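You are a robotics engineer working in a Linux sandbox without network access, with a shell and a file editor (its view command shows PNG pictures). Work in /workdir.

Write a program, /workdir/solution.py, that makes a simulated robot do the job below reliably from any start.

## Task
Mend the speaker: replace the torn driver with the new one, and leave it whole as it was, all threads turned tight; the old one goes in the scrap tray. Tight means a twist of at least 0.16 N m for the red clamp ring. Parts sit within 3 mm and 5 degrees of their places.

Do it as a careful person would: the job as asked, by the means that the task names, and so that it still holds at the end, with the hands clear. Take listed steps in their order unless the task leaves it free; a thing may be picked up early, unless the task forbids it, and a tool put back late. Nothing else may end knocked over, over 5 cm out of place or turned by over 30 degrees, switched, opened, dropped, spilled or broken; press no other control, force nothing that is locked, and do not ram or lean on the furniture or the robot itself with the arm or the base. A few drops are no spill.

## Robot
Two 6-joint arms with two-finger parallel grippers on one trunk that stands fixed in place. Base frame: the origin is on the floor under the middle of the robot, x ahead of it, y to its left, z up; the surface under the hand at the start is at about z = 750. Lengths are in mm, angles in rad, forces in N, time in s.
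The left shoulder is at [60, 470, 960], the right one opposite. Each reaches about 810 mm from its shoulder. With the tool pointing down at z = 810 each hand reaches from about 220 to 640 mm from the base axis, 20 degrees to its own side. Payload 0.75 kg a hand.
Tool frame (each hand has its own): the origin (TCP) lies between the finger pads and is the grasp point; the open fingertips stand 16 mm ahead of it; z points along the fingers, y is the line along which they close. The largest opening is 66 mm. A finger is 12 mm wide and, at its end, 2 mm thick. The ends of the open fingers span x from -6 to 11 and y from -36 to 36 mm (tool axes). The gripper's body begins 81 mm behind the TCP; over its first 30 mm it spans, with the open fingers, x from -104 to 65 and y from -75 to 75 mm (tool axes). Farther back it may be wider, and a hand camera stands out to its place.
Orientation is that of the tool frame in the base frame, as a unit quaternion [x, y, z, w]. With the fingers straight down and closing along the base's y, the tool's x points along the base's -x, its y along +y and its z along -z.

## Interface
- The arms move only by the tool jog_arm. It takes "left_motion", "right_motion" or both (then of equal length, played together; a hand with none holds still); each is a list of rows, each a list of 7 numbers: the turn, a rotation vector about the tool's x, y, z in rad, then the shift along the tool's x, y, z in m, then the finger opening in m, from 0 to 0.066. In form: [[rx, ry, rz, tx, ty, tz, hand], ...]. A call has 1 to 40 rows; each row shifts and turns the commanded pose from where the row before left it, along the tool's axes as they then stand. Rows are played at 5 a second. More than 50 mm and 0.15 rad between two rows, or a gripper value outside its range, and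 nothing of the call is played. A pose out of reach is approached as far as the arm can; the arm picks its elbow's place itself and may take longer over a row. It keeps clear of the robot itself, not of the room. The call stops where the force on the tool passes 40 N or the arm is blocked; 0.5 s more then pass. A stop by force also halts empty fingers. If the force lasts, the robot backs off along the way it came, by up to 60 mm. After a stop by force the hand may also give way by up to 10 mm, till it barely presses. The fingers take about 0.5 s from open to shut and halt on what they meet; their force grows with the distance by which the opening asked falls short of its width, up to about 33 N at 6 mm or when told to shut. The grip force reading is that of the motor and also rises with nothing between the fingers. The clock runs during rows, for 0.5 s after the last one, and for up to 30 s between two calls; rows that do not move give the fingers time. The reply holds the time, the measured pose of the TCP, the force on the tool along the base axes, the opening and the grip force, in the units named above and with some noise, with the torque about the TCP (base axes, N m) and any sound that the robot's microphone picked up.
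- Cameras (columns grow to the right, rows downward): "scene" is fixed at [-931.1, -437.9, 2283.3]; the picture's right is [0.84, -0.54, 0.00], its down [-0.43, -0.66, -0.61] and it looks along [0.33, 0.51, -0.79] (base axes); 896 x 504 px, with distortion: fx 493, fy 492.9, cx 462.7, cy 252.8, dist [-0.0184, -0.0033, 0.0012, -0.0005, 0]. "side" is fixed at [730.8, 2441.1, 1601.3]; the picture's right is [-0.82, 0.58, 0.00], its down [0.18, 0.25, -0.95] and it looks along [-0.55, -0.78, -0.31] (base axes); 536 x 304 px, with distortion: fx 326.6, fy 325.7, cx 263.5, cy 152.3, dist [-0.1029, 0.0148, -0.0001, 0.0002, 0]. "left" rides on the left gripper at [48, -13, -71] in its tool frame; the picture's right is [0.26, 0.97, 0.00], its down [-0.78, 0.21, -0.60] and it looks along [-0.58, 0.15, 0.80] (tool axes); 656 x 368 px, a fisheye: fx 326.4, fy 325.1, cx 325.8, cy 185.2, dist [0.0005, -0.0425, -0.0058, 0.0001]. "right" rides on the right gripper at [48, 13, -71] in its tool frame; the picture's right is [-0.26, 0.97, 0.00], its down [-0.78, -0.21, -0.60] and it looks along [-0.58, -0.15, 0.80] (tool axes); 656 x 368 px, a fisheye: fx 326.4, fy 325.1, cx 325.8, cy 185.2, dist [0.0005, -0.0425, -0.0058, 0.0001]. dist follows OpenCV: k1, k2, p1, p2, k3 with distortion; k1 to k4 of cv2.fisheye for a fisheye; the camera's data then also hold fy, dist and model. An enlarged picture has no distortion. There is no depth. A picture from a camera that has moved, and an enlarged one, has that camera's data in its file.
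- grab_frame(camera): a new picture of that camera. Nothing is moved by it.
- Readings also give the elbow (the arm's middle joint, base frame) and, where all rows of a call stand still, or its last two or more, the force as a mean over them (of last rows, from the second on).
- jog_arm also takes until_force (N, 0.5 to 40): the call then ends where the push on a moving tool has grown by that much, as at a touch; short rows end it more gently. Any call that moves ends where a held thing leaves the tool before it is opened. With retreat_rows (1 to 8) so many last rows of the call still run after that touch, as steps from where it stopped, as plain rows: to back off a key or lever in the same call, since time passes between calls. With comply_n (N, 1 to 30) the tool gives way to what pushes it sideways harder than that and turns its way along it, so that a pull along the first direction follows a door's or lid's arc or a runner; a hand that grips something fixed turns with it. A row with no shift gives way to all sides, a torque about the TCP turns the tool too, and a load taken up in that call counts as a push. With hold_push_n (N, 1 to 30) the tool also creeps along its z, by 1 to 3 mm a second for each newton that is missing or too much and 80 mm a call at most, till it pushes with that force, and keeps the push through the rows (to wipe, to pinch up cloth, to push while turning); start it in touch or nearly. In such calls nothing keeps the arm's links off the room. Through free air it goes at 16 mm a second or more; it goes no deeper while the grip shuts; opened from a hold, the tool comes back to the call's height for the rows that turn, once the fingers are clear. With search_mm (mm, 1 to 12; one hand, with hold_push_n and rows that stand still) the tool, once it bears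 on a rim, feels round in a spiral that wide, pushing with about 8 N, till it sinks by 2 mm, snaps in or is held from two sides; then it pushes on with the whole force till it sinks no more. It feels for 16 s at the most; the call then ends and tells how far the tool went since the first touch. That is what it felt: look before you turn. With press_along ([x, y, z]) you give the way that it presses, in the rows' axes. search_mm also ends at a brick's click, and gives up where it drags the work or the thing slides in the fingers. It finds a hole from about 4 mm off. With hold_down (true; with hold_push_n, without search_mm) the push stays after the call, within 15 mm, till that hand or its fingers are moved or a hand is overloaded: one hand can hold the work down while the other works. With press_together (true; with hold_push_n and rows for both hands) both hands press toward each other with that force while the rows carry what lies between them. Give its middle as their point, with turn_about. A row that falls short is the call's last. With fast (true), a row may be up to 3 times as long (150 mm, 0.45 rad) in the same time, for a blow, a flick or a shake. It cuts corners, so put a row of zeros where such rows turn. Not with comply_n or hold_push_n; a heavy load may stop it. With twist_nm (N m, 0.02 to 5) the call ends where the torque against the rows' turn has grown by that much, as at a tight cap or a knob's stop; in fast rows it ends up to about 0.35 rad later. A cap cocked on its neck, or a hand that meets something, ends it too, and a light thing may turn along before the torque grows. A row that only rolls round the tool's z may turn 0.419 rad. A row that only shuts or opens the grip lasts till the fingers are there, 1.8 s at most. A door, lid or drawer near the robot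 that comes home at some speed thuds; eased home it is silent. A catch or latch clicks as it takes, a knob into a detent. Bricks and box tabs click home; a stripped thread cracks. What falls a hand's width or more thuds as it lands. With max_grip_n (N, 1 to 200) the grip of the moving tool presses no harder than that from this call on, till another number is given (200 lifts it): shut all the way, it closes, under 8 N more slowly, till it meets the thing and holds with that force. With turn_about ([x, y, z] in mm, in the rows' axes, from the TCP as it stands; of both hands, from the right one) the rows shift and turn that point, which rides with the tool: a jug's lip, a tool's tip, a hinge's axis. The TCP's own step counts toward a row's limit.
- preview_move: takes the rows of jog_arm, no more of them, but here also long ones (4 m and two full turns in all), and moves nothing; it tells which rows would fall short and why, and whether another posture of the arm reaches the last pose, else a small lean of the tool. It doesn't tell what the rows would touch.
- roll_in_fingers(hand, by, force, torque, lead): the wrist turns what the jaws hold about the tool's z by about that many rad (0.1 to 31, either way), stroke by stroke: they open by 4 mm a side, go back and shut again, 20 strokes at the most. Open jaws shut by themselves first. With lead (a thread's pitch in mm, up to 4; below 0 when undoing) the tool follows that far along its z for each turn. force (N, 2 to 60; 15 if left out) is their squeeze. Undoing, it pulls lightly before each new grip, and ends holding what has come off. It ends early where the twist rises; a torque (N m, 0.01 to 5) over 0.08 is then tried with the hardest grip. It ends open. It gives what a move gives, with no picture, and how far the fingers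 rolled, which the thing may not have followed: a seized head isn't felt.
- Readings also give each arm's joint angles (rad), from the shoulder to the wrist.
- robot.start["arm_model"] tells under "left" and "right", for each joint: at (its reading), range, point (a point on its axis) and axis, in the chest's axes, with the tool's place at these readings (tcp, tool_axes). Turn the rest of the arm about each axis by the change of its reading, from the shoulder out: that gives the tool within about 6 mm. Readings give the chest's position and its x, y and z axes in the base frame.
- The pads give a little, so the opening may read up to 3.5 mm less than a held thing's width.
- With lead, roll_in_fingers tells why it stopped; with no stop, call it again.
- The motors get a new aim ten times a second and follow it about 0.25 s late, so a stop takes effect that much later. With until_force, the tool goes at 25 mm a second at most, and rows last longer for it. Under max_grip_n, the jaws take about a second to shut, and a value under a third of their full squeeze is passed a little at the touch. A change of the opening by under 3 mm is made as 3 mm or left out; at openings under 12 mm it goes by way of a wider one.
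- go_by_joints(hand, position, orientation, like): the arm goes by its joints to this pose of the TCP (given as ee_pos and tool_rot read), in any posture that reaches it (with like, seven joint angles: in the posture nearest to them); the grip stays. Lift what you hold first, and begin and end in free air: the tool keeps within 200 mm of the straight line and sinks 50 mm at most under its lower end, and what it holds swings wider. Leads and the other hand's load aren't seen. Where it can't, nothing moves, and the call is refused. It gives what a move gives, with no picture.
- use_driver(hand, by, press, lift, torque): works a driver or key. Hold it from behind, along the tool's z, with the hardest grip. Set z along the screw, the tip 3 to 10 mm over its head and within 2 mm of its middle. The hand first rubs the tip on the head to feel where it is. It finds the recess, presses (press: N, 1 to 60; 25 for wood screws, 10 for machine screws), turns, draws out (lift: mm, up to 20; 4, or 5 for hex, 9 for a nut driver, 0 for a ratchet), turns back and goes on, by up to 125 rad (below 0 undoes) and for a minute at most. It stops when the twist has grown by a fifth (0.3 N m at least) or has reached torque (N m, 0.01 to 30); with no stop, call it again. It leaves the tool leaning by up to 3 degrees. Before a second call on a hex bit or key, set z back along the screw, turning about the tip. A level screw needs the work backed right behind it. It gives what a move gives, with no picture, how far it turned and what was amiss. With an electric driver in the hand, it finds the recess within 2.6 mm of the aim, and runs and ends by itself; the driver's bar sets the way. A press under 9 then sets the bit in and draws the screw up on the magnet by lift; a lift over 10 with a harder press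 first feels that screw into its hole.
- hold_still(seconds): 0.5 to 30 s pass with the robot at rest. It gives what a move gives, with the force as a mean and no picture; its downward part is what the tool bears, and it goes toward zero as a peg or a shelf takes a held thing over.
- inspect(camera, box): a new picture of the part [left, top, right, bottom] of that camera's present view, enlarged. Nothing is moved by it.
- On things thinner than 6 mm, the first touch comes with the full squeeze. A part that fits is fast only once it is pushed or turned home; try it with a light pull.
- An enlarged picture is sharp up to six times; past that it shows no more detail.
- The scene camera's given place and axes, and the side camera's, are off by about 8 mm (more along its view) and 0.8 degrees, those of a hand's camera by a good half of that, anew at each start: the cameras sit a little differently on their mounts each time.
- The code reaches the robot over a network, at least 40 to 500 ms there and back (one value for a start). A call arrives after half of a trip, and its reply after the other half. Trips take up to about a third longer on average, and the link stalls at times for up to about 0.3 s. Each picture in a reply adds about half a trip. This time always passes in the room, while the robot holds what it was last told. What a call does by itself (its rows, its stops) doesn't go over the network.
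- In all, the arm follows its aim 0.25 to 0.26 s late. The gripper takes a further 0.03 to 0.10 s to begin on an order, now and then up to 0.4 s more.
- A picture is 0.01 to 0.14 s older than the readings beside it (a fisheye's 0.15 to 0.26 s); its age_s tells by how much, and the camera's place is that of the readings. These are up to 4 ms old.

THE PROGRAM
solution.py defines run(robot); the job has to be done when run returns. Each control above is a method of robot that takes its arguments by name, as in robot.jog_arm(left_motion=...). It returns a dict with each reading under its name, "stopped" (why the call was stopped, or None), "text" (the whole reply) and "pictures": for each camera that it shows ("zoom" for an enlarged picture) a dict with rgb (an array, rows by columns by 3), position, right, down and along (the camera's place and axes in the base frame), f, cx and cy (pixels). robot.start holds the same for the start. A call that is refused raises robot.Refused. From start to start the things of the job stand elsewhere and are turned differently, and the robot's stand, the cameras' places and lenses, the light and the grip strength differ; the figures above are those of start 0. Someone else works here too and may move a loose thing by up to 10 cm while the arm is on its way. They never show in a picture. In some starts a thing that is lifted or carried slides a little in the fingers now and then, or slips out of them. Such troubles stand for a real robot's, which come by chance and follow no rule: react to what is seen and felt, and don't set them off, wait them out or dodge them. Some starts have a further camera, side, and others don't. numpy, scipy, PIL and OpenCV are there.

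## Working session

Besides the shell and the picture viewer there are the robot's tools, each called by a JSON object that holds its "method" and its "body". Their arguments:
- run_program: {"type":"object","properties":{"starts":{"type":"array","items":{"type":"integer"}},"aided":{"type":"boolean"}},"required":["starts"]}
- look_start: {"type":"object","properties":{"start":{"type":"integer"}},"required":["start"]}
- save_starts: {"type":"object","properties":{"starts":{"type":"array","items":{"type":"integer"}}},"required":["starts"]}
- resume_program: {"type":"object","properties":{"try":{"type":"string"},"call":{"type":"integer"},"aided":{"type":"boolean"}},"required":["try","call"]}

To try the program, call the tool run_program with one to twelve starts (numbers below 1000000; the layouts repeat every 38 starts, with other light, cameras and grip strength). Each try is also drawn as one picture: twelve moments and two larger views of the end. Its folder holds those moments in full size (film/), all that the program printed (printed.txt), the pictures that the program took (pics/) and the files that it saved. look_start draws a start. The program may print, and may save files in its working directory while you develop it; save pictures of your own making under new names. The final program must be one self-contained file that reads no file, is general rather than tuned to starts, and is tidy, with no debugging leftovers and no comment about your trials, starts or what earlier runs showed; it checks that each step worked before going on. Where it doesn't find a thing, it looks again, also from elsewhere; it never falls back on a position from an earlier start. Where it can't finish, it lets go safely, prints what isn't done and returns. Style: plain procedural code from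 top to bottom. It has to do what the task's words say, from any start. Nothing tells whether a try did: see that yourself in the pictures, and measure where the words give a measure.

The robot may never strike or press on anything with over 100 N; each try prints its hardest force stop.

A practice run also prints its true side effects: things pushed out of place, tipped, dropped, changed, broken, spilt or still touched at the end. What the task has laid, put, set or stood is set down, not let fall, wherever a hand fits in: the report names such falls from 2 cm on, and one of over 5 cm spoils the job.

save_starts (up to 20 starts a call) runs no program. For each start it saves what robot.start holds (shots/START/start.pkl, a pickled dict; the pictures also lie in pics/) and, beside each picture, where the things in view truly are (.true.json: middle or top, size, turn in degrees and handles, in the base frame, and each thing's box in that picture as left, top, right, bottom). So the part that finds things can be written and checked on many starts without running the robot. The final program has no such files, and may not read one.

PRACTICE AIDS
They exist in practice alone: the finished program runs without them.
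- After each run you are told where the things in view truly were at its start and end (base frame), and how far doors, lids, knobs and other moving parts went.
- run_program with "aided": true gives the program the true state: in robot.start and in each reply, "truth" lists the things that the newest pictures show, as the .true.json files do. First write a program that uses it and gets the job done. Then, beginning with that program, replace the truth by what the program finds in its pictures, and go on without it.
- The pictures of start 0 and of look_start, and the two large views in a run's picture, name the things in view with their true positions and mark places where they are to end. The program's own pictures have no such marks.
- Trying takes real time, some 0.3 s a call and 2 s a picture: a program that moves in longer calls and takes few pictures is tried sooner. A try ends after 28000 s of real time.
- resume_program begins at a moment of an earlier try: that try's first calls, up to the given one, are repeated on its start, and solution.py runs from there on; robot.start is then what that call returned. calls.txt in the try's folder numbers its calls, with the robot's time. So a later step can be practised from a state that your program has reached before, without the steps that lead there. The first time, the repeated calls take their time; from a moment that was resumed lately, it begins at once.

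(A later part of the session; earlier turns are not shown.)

```bash
cd /workdir && ls && cat build.sh && wc -l src/*.py dev.py y2.py && cat dev.py && cat y2.py && cat off.py && cat dtest.py
```

```text
base.py
build.sh
cam.py
dev.py
dtest.py
e1.py
e2.py
e3.py
ed.py
fit1.py
fit2.py
fit3.py
fit4.py
fit5.py
fit6.py
kin.py
last.sh
leads.py
lg.sh
mont.py
off.py
old
pics
plan_test.py
runs
shots
solution.py
src
st.py
start0
tmp
view.py
vis.py
x1.py
x2.py
x3.py
x4.py
x5.py
x6.py
x7.py
x_common.py
y1.py
y2.py
y3.py
y4.py
y5.py
y6.py
#!/bin/sh
# dev build: sources + dev helpers + given experiment files
cat src/[a-f]_*.py dev.py "$@" > solution.py
  188 src/a_geom.py
  226 src/b_move.py
  228 src/c_vis.py
  299 src/d_find.py
  186 src/e_plan.py
  471 src/f_job.py
   91 dev.py
   13 y2.py
 1702 total


# ---- development helpers
import pickle, traceback
np.set_printoptions(precision=2, suppress=True, linewidth=200)
LOGF = []; REC = []
def say(*a):
    LOGF.append(' '.join(str(x) for x in a))
def truth(name):
    return ROBOT.get('truth', {}).get(name)
def spy(robot):
    class R:
        Refused = robot.Refused
        start = robot.start
        def __getattr__(s, n):
            def f(**k):
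                r = getattr(robot, n)(**k); ROBOT['calls'] = ROBOT.get('calls', 0) + 1
                for t in r.get('truth') or []: ROBOT.setdefault('truth', {})[t['name']] = t
                if 'left_force' in r: REC.append({'call': ROBOT['calls'], 'n': n, 'order': {h: ARM[h]['order'].copy() for h in HANDS}, **{k: v for k, v in r.items() if k not in ('pictures', 'text')}})
                extra = [l for l in r['text'].split('\n') if not l.startswith(('left', 'right', 'chest', 'time', 'taken')) and 'of its own' not in l]
                if extra or r['stopped']: say('   #%d' % ROBOT['calls'], n, r['stopped'], extra)
                return r
            return f
    return R()
def state(tag, h, goal=None):
    r = ROBOT['reply']; T = where(h); a = ARM[h]
    e = '' if goal is None else 'err %s %s' % (T[:3, 3] - goal[:3, 3], np.degrees(rotvec(T[:3, :3] @ goal[:3, :3].T)))
    say('#%d' % ROBOT.get('calls', 0), tag, h[0], T[:3, 3].round(1), e, 'lead', ((a['order'] - a['q']) * 1000).round().astype(int), 'F', r[h + '_force'], 'T', r[h + '_torque'], 'w', r[h + '_finger_gap'], r[h + '_finger_force'])
def tell(*names):
    for n, t in ROBOT.get('truth', {}).items():
        if any(k in n for k in names): say('      ', n, t.get('centre'), t.get('yaw'), 'tilt', t.get('tilt'), t.get('foot_top_z'), t.get('size'))
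def draw(p, res, name, sc=1):
    im = cv2.resize(p['rgb'][:, :, ::-1].copy(), None, fx=sc, fy=sc, interpolation=cv2.INTER_CUBIC)
    for u in (pixels(p, put(res['pose'], res['outline'][:, :3])) + 0.5) * sc - 0.5:
        if abs(u).max() < 5000: cv2.circle(im, (int(u[0] * 16), int(u[1] * 16)), 10, (0, 255, 255), -1, cv2.LINE_AA, 4)
    cv2.imwrite(name, im)
KEEP = []
def keep(tag, p):
    KEEP.append(dict({k: v for k, v in p.items() if k not in ('soft',)}, tag=tag, eye=eye(p), toolpose=where(p['hand']), mount=ARM[p['hand']]['mount'], width=ARM[p['hand']]['width'], truth=dict(ROBOT.get('truth', {})), call=ROBOT.get('calls')))
    return p
def save_state(name):
    pickle.dump((ARM, PLACE, {k: v for k, v in ROBOT.items() if k not in ('robot', 'reply')}), open(name, 'wb'))
def checkpoint():
    save_state('cp%d.pkl' % ROBOT['calls']); say('CHECKPOINT', ROBOT['calls'])
def restore(robot, path):
    A, P, R = pickle.load(open('/workdir/runs/' + path, 'rb')); ARM.update(A); PLACE.update(P); ROBOT.update(R); ROBOT['robot'] = robot
def wrap_run(job):
    def run(robot):
        try:
            job(spy(robot))
        except Exception:
            __builtins__["print"](traceback.format_exc()[-300:]) if isinstance(__builtins__, dict) else __builtins__.print(traceback.format_exc()[-300:]); say(traceback.format_exc())
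        open('log.txt', 'w').write('\n'.join(LOGF) + '\n'); pickle.dump(KEEP, open('keep.pkl', 'wb')); pickle.dump(REC, open('rec.pkl', 'wb')); save_state('state.pkl')
    return run

TRUE_NAME = {'speaker': 'grey speaker grille', 'grille': 'grey speaker grille', 'housing': 'black speaker housing', 'ring': 'red clamp ring', 'old driver': 'torn driver', 'new driver': 'new driver', 'tray': 'scrap tray'}
def versus(name):
    t = truth(TRUE_NAME[name]); T = PLACE.get(name)
    if t is None or T is None: return ''
    return 'true %s top %s yaw %s tilt %s | err %s %.1f' % (t['centre'], t.get('foot_top_z'), t.get('yaw'), t.get('tilt'), T[:2, 3] - t['centre'][:2], np.degrees(wrap(2 * (yaw_of(T) - np.radians(t.get('yaw') or 0))) / 2))
def trace(fname, show=None):
    f = globals()[fname]
    def g(*a, **k):
        r = f(*a, **k)
        if show: show(r, *a, **k)
        return r
    globals()[fname] = g
def brief(x):
    if isinstance(x, np.ndarray) and x.shape == (4, 4): return '[%.1f %.1f %.1f y%.0f]' % (*x[:3, 3], np.degrees(yaw_of(x)))
    if isinstance(x, dict): return '{}'
    if isinstance(x, (list, tuple)): return '(' + ','.join(brief(y) for y in x[:4]) + ')'
    if isinstance(x, float): return '%.2f' % x
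    if isinstance(x, np.ndarray) and x.size > 8: return 'arr'
    return str(x)
DEPTH_ = [0]
def nest(fname):
    f = globals()[fname]
    def g(*a, **k):
        say('#%d t%.0f' % (ROBOT.get('calls', 0), ROBOT.get('reply', {}).get('time', 0)), '>' * (DEPTH_[0] + 1), fname, *[brief(x) for x in a], *['%s=%s' % (n, brief(v)) for n, v in k.items()]); DEPTH_[0] += 1
        try: r = f(*a, **k)
        finally: DEPTH_[0] -= 1
        if r is not None: say('#%d' % ROBOT.get('calls', 0), '<' * (DEPTH_[0] + 1), fname, '=', brief(r))
        return r
    globals()[fname] = g
trace('photo', lambda r, hand: keep('p', r))
def _d(r, picture, name, guess=None, rough=False):
    if KEEP and np.array_equal(KEEP[-1]['q'], picture['q']): KEEP[-1].setdefault('dets', []).append((name, None if r is None else (r['pose'], r['outline'])))
    say('      detect', name, 'pic', len(KEEP) - 1, None if r is None else '%.2f %.2f %s' % (r['match'], r['shown'], brief(r['place'])), '' if r is None or guess is None else 'moved %s' % gap_between(guess, r['place'])[:3])
trace('detect', _d)
trace('see', lambda r, hand, name, *a, **k: say('      see', name, r, versus(name)))
trace('find_mount', lambda r, p: say('mount', r))
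for n in ('survey', 'locate', 'find', 'reach_for', 'carry', 'let_go', 'set_down', 'fit_in', 'check_seated', 'clear_hands', 'regrip_ring', 'housing_turn', 'unscrew', 'lifts_off', 'tighten', 'screw_on', 'bring', 'pull_grille', 'remove_grille', 'remove_ring', 'scrap_old_driver', 'insert_new_driver', 'refit_ring', 'refit_grille', 'return_speaker', 'next_leg', 'spot_aside', 'work_spot', 'thread_through'): nest(n)
trace('settle', lambda r, h, g, *w: state('      settled', h, g))
trace('grip', lambda r, h, o: state('      grip %d' % o, h))
trace('bear_down', lambda r, h, f: state('      bear %d' % f, h))
trace('roll', lambda r, h, a, *x, **k: state('      roll %.2f q %.3f tw %.2f' % (a, rolled(h), twist(h)), h))
trace('move', lambda r, h, *g, **k: state('      moved', h, g[-1]))
trace('see_held', lambda r, h, *a: say('      see_held', r, ARM[h]['grasp'][:3, 3], 'tilt %.1f' % np.degrees(tilt_of(held(h))), brief(held(h)), truth(TRUE_NAME[ARM[h]['holds']])))
trace('attempt', lambda r, *a: checkpoint())
trace('thread_through', lambda r, h, g, d: state('      through', h, g))
import builtins
def print(*a): say('PRINT', *a); builtins.print('#%d' % ROBOT.get('calls', 0), *a)
_run = run
run = wrap_run(_run)
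import sys, pickle, glob
for f in sorted(glob.glob('/workdir/src/[a-f]_*.py'))+['/workdir/dev.py']: exec(open(f).read())
def load(d, state='state.pkl'):
    A,P,R=pickle.load(open(d+'/'+state,'rb')); ARM.update(A); PLACE.clear(); PLACE.update(P); ROBOT.update(R)
    return pickle.load(open(d+'/rec.pkl','rb')), pickle.load(open(d+'/keep.pkl','rb'))
def soft(p): p['soft']=cv2.GaussianBlur(p['rgb'].astype(np.float32),(0,0),0.8); return p
def ortho(p,T,xr,yr,z,sc=6):
    "T: thing pose in camera axes"
    xs=np.arange(xr[0],xr[1],1/sc); ys=np.arange(yr[1],yr[0],-1/sc); X,Y=np.meshgrid(xs,ys)
    uv=pixels(p,put(T,np.c_[X.ravel(),Y.ravel(),np.full(X.size,z)])).reshape(*X.shape,2)
    return sample(p['rgb'],uv)
def say(*a): print(*a)
# offline: global detection (no guess) and tracking (guess near truth) against truth
exec(open('/workdir/off.py').read())
import collections,time
TN={'speaker':'grey speaker grille','grille':'grey speaker grille','housing':'black speaker housing','ring':'red clamp ring','old driver':'torn driver','new driver':'new driver','tray':'scrap tray'}
cnt=collections.Counter(); rng=np.random.default_rng(0)
step=int(sys.argv[1])
for run in sys.argv[2:]:
    rec,K=load('runs/'+run); PLACE.clear()
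    for i,p in list(enumerate(K))[::step]:
        soft(p); tr=p['truth']
        if 'grey speaker grille' not in tr or 'black speaker housing' not in tr: continue
        closed=np.hypot(*np.subtract(tr['grey speaker grille']['centre'],tr['black speaker housing']['centre'])[:2])<5
        for n in (('speaker','new driver','tray') if closed else ('housing','grille','ring','new driver','old driver','tray')):
            t=tr.get(TN[n])
            if t is None or t['tilt']>3: continue
            T=upright(*t['centre'][:2],t['foot_top_z'][1]-(10 if n=='housing' else 0),np.radians(t['yaw']))
            pose=inv(eye(p))@T; uv=pixels(p,put(pose,outline(n,inv(pose)[:3,3])[:,:3])); vis=(~unseen(p,uv[None])).mean()
            g=shift(*rng.normal(0,2,2),0)@T if i>15 else None
            far=shift(90,60,0)@T
            r=detect(p,n,far,rough=i<15)
            if r and distance(r['place'],T)>25: cnt[n,'FALSE']+=1; print(run,i,n,'FALSE',brief(r['place']),'true',brief(T),'%.2f %.2f'%(r['match'],r['shown']))
            elif vis>0.9 and p['width']>53 and np.linalg.norm(pose[:3,3])<330:
                cnt[n,bool(r)]+=1
                if not r: print(run,i,n,'missed d%.0f'%np.linalg.norm(pose[:3,3]), '%.2f'%match(p,n,T,[10,10,4,.008,.008,.1])['match'],end='; ')
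print(); print(sorted(cnt.items(),key=str))
```

```bash
cd /workdir && cat src/a_geom.py src/b_move.py
```

```text
"""Mend the speaker: grille off, clamp ring off, driver swapped, ring tight, grille on.

Lengths are in mm, angles in rad; poses are 4 x 4 matrices in the base frame.
"""
import cv2
import numpy as np
from scipy.spatial import ConvexHull
from scipy.spatial.transform import Rotation

HANDS = ("left", "right")
SIDE = {"left": 1, "right": -1}
OTHER = {"left": "right", "right": "left"}
UP = np.array([0.0, 0.0, 1.0])
MAT = 757.0      # height of the work mat
TRAVEL = 865.0   # from this height on an empty hand passes over everything on the mat

ROBOT = {}       # the robot and its newest readings
ARM = {}         # per hand: kinematics, calibration, last command, what it holds
PLACE = {}       # per standing thing: the pose of the middle of its top face


class Mishap(Exception):
    """A step did not work out; it is tried anew after another look."""


# ---------------------------------------------------------------- geometry

def rot(v):
    return cv2.Rodrigues(np.asarray(v, float))[0]


def rotvec(R):
    return Rotation.from_matrix(R[:3, :3]).as_rotvec()


def frame(R=np.eye(3), t=(0, 0, 0)):
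    T = np.eye(4)
    T[:3, :3], T[:3, 3] = R, t
    return T


def shift(x, y, z):
    return frame(t=(x, y, z))


def upright(x, y, z, yaw=0.0):
    return frame(rot([0, 0, yaw]), (x, y, z))


def inv(T):
    return frame(T[:3, :3].T, -T[:3, :3].T @ T[:3, 3])


def put(T, points):
    return np.asarray(points, float) @ T[:3, :3].T + T[:3, 3]


def nudge(x):
    return frame(rot(x[3:6]), x[:3])


def gap_between(A, B):
    """The shift and turn that lead from pose A to pose B, in A's axes."""
    D = inv(A) @ B
    return np.r_[D[:3, 3], rotvec(D)]


def yaw_of(T):
    return np.arctan2(T[1, 0], T[0, 0])


def tilt_of(T):
    return np.arccos(np.clip(T[2, 2], -1, 1))


def wrap(angle):
    return (angle + np.pi) % (2 * np.pi) - np.pi


def tool(position, heading, lean=0.0):
    """Fingers down, the camera looking toward heading; lean tips the fingers that way too."""
    return frame(rot([0, 0, heading]) @ np.diag([-1.0, 1, -1]) @ rot([0, -lean, 0]), position)


def raised(T, by):
    return shift(0, 0, by) @ T


def aloft(T):
    return raised(T, max(0.0, TRAVEL - T[2, 3]))


def level(T):
    return upright(*T[:3, 3], yaw_of(T))


def distance(A, B):
    return np.linalg.norm(A[:2, 3] - B[:2, 3])


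def between(A, B, s):
    R = A[:3, :3] @ rot(s * rotvec(A[:3, :3].T @ B[:3, :3]))
    return frame(R, (1 - s) * A[:3, 3] + s * B[:3, 3])


# ---------------------------------------------------------------- kinematics

JOINTS = [0, 1, 3, 4, 5, 6]
SPAN, REACH = 606.0, 588.0   # from shoulder to wrist: with the arm straight, and at most in work
MOUNT = {"left": frame(rot([-0.544, -0.4183, 1.2641]), (48, -12.8, -70.7)),
         "right": frame(rot([-0.4484, -0.5822, 1.759]), (48, 12.8, -70.7))}


def square_up(R):
    U, _, Vt = np.linalg.svd(np.asarray(R, float))
    return U @ Vt


def forward(hand, q):
    """The tool's pose and its Jacobian at these joint angles."""
    arm = ARM[hand]
    R, t = np.eye(3), np.zeros(3)
    points, axes = np.zeros((6, 3)), np.zeros((6, 3))
    for j in range(6):
        points[j], axes[j] = R @ arm["point"][j] + t, R @ arm["axis"][j]
        R = R @ rot(arm["axis"][j] * (q[j] - arm["at"][j]))
        t = points[j] - R @ arm["point"][j]
    T = frame(R, t) @ arm["tool"]
    return T, np.vstack([np.cross(axes, T[:3, 3] - points).T, axes.T])


def true_tool(hand, q, fault=None):
    """Where the tool really is at these motor angles, given the joints' offsets and sag."""
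    fault = ARM[hand]["fault"] if fault is None else fault
    return forward(hand, q + fault[:6] + fault[6:12] * forward(hand, q)[1][2] / 500)


def true_camera(hand, q, fault=None):
    fault = ARM[hand]["fault"] if fault is None else fault
    return true_tool(hand, q, fault)[0] @ ARM[hand]["mount"] @ nudge(fault[12:])


def solve(hand, goal, q, model=true_tool):
    """The motor angles near q that bring the tool to goal, and by how much they miss it."""
    q, scale = np.array(q, float), np.array([1, 1, 1, 200, 200, 200])
    low, high = ARM[hand]["range"].T
    for _ in range(40):
        T, J = model(hand, q)
        miss = scale * np.r_[goal[:3, 3] - T[:3, 3], rotvec(goal[:3, :3] @ T[:3, :3].T)]
        if np.linalg.norm(miss) < 0.01:
            break
        J = J * scale[:, None]
        step = np.linalg.solve(J.T @ J + 4 * np.eye(6), J.T @ miss)
        q = np.clip(q + step * min(1, 0.4 / np.abs(step).max()), low + 0.03, high - 0.03)
    return q, np.linalg.norm(miss)


def stretch(hand, goal):
    """How far the wrist is from the shoulder."""
    return np.linalg.norm(put(goal, [0, 0, -200]) - ARM[hand]["point"][1])


def bearing(hand, T):
    """The direction from the shoulder to a pose."""
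    x, y = T[:2, 3] - ARM[hand]["point"][0, :2]
    return np.arctan2(y, x)


def easy(hand, goal):
    """Whether a pose lies well within reach, with the wrist bent and not wound up."""
    length = stretch(hand, goal)
    if not 240 < length < REACH:
        return False
    wrist = goal @ shift(0, 0, -200)
    slope = np.arcsin((wrist[2, 3] - ARM[hand]["point"][1, 2]) / length) - np.arccos(length / SPAN)
    _, across, along = goal[:3, :3].T @ rot([0, 0, bearing(hand, wrist)]) @ rot([0, -slope, 0])
    hinge = np.cross([1, 0, 0], along)
    hinge /= np.linalg.norm(hinge) + 1e-9
    return 0.33 < np.arccos(along[0]) < 2.0 and hinge[1] > 0 and hinge @ across > -0.9


def posture(hand, goal):
    """The elbow-up, unflipped posture for a pose, or None if there is none."""
    radial = bearing(hand, goal @ shift(0, 0, -200))
    twist = wrap(np.arctan2(-goal[0, 1], goal[1, 1]) - radial)
    seed = [radial * ARM[hand]["axis"][0][2], 0.55, 1.2, 0, 1.3, SIDE[hand] * np.clip(twist, -2.9, 2.9)]
    q, miss = solve(hand, goal, seed)
    return q if miss < 0.1 and q[4] > 0.15 and abs(q[3]) < 2 else None


# ---------------------------------------------------------------- moving
# The joints are soft and stick. Each is commanded a little ahead of where it is to go.

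PLAY = np.array([[-3, 3], [-32, 11], [-8, 8], [-3, 4], [-7, 2], [-4, 5]]) / 1000  # backward, forward
STIFFNESS = np.array([90, 200, 200, 12, 40, 11.0])                                # N m per rad
FINE = [0, 1, 4, 5]                                                               # waist, shoulder, wrist, roll


def read(reply):
    """Note a reply's readings."""
    ROBOT["reply"] = reply
    ROBOT["heard"] += str(reply.get("heard", ""))
    for hand, arm in ARM.items():
        q = np.array(reply[hand + "_joint angles"])[JOINTS]
        T, J = forward(hand, q)
        miss = np.array(reply[hand + "_ee_pos"]) - T[:3, 3]
        arm["q"] = q + J[:3].T @ np.linalg.solve(J[:3] @ J[:3].T + 150.0 ** 2 * np.eye(3), miss)
        arm["width"] = reply[hand + "_finger_gap"]
    return reply


def set_up(robot):
    start = robot.start
    for store in (ROBOT, ARM, PLACE):
        store.clear()
    ROBOT.update(robot=robot, lens={hand: start["pictures"][hand] for hand in HANDS}, sightings=[], heard="", undone=0.0)
    chest = np.array([0, 0, start["chest position"][2]])
    for hand in HANDS:
        model = start["arm_model"][hand]
        axis = np.array(model["axis"])[JOINTS]
        ARM[hand] = {"at": np.array(model["at"])[JOINTS], "range": np.array(model["range"])[JOINTS],
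                     "point": np.array(model["point"])[JOINTS] + chest,
                     "axis": axis / np.linalg.norm(axis, axis=1)[:, None],
                     "tool": frame(square_up(model["tool_axes"]).T, model["tcp"] + chest),
                     "fault": np.zeros(18), "mount": MOUNT[hand], "play": PLAY.copy(),
                     "opening": 66.0, "holds": None, "grasp": None, "parked": False}
    read(start)
    for arm in ARM.values():
        arm["order"] = arm["q"].copy()


def where(hand):
    return true_tool(hand, ARM[hand]["q"])[0]


def play(hand, orders, **options):
    """Play a list of commanded joint angles."""
    arm = ARM[hand]
    arm["parked"] = False
    for first in range(0, len(orders), 40):
        poses = [forward(hand, q)[0] for q in [arm["order"], *orders[first:first + 40]]]
        steps = [gap_between(a, b) for a, b in zip(poses, poses[1:])]
        rows = [[*step[3:].tolist(), *(step[:3] / 1000).tolist(), arm["opening"] / 1000] for step in steps]
        reply = read(ROBOT["robot"].jog_arm(**{hand + "_motion": rows}, **options))
        arm["order"] = arm["q"].copy() if reply["stopped"] else orders[first:first + 40][-1]
        if arm["holds"] and arm["width"] < WIDTH[arm["holds"]] - 5:
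            raise Mishap("the %s slipped out of the fingers" % arm["holds"])
        if reply["stopped"]:
            break
    return reply


def follow(hand, path, free=True):
    """Make the joints follow a path in spite of their friction; in free air, learn that friction."""
    arm = ARM[hand]
    low, high = arm["play"].T
    orders, way, rest = [], np.zeros(6), path[0]
    for q in path[1:]:
        moving = np.abs(q - rest) > 0.0005
        way, rest = np.where(moving, np.sign(q - rest), way), np.where(moving, q, rest)
        lead = (low + high) / 2 + way * (high - low) / 2
        orders += [rest + lead] if orders else [path[0] + lead, rest + lead]
    if play(hand, orders + orders[-1:])["stopped"]:
        raise Mishap("the %s hand ran into something" % hand)
    for j in np.flatnonzero(way) if free else ():
        end = int(way[j] > 0)
        change = 0.5 * np.clip(rest[j] - arm["q"][j], -0.015, 0.015)
        arm["play"][j, end] += change
        if arm["play"][j, 1] - arm["play"][j, 0] < 0.5 * np.ptp(PLAY[j]):
            arm["play"][j, 1 - end] += change
    arm["play"] = np.clip(arm["play"], PLAY - 0.03, PLAY + 0.03)


def move(hand, *goals, step=20.0, free=True):
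    """Go along straight lines through these poses."""
    path, T = [ARM[hand]["q"]], where(hand)
    for goal in goals:
        gap = gap_between(T, goal)
        count = int(max(np.linalg.norm(gap[:3]) / step, np.linalg.norm(gap[3:]) / 0.09)) + 1
        for k in range(1, count + 1):
            path.append(solve(hand, between(T, goal, k / count), path[-1])[0])
        T = goal
    follow(hand, path, free)


def steer(hand, q, goal, joints):
    """The angles at which the tool has goal's position and turn about its z, if only these joints move."""
    q = q.copy()
    for _ in range(3):
        T, J = true_tool(hand, q)
        miss = np.r_[goal[:3, 3] - T[:3, 3], 100 * gap_between(T, goal)[5]]
        J = np.vstack([J[:3], 100 * T[:3, 2] @ J[3:]])[:, joints]
        q[joints] += np.linalg.solve(J.T @ J + 20 ** 2 * np.eye(len(joints)), J.T @ miss)
    return q


def short_way(hand, q, goal, step=2.5):
    """A straight path that leaves out the elbow, whose jerks are too coarse for fine work."""
    start = true_tool(hand, q)[0]
    count = int(np.linalg.norm(goal[:3, 3] - start[:3, 3]) / step) + 1
    return list(np.linspace(q, steer(hand, q, goal, FINE), count + 1))


def creep(hand, goal, free=False):
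    follow(hand, short_way(hand, ARM[hand]["q"], goal), free)


def settle(hand, goal, within, height=2.5):
    """Correct a hand in free air until it is this close to the goal sideways, and in height."""
    for rounds in range(6):
        T = where(hand)
        above, turn = T[2, 3] - goal[2, 3], np.abs(gap_between(T, goal)[3:])
        if above > 8 and rounds:
            raise Mishap("the hand came down on something")
        if turn[:2].max() > 0.03:
            move(hand, goal, step=5)
        elif distance(T, goal) > within or abs(above) > height or turn[2] > 0.01:
            creep(hand, raised(goal, above) if abs(above) < height else goal, free=True)
        else:
            break


def shoulder_to(hand, q, z):
    """The angles at which the tool is at this height, if only the shoulder moves."""
    q = q.copy()
    for _ in range(3):
        T, J = true_tool(hand, q)
        q[1] += (z - T[2, 3]) / J[2, 1]
    return q


def thread_through(hand, gate, depth):
    """Pass exactly through a pose, by the shoulder alone once the other joints are set, and go on straight down."""
    arm, z = ARM[hand], gate[2, 3]
    q = solve(hand, gate, arm["q"])[0]
    move(hand, true_tool(hand, shoulder_to(hand, q, z + 7))[0], step=5)
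    for _ in range(8):
        miss = gap_between(true_tool(hand, shoulder_to(hand, arm["q"], z))[0], gate)
        if np.hypot(*miss[:2]) < 0.5 and abs(miss[5]) < 0.006:
            break
        q = steer(hand, arm["q"], gate, FINE)
        q[1] = arm["q"][1] if where(hand)[2, 3] > z + 3.5 else shoulder_to(hand, q, z + 7)[1]
        follow(hand, [arm["q"], q])
    arc = list(np.linspace(arm["q"], shoulder_to(hand, arm["q"], z - 3), 6))
    follow(hand, arc[:-1] + short_way(hand, arc[-1], raised(gate, -depth)), free=False)


def swing(hand, goal):
    """Go to a pose joint by joint, through free air."""
    start, end = ARM[hand]["q"], posture(hand, goal)
    if end is None:
        raise Mishap("a pose is out of the %s hand's reach" % hand)
    count = 2
    while True:
        path = list(np.linspace(start, end, count))
        poses = [forward(hand, q)[0] for q in path]
        steps = np.array([gap_between(a, b) for a, b in zip(poses, poses[1:])])
        excess = np.linalg.norm(steps.reshape(-1, 2, 3) / [[25], [0.12]], axis=2).max()
        if excess <= 1:
            return follow(hand, path)
        count = int(count * excess) + 1


def travel(hand, goal):
    """Take an empty hand up, over and down to a pose."""
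    if where(hand)[2, 3] < TRAVEL - 10:
        move(hand, aloft(where(hand)), step=12)
    swing(hand, aloft(goal))
    if goal[2, 3] < TRAVEL:
        move(hand, goal, step=12)


def park(hand):
    if not ARM[hand]["parked"]:
        travel(hand, tool((340, SIDE[hand] * 330, 960), -SIDE[hand] * 0.4))
        ARM[hand]["parked"] = True


def relax(hand):
    """Command the middle of each joint's play: the hand stays put and bears on nothing."""
    arm = ARM[hand]
    order = arm["q"] + arm["play"].mean(1)
    return play(hand, [(arm["order"] + order) / 2, order])


def bear_down(hand, force):
    """Press straight down on what the hand touches."""
    arm = ARM[hand]
    J = forward(hand, arm["q"])[1]
    way = np.sign(np.linalg.solve(J, [0, 0, -1, 0, 0, 0])) * [0, 1, 0, 0, 0, 0]
    order = arm["q"] + arm["play"].mean(1) + way * np.ptp(arm["play"], axis=1) / 2 - force * J[2] / 1000 / STIFFNESS
    return play(hand, list(np.linspace(arm["order"], order, 5)[1:]) + [order])


def grip(hand, opening):
    ARM[hand]["opening"] = float(opening)
    play(hand, [ARM[hand]["order"]])
    return ARM[hand]["width"]


def roll(hand, angle, step, **options):
    """Roll the wrist alone to this angle; above 0 lies anticlockwise, seen from above."""
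    arm = ARM[hand]
    order = np.r_[arm["order"][:5], angle * roll_sense(hand)]
    count = int(abs(order[5] - arm["order"][5]) / step) + 1
    return play(hand, list(np.linspace(arm["order"], order, count + 1)[1:]) + [order], **options)


def roll_sense(hand):
    return np.sign(forward(hand, ARM[hand]["q"])[1][5, 5])


def rolled(hand):
    return ARM[hand]["q"][5] * roll_sense(hand)
```

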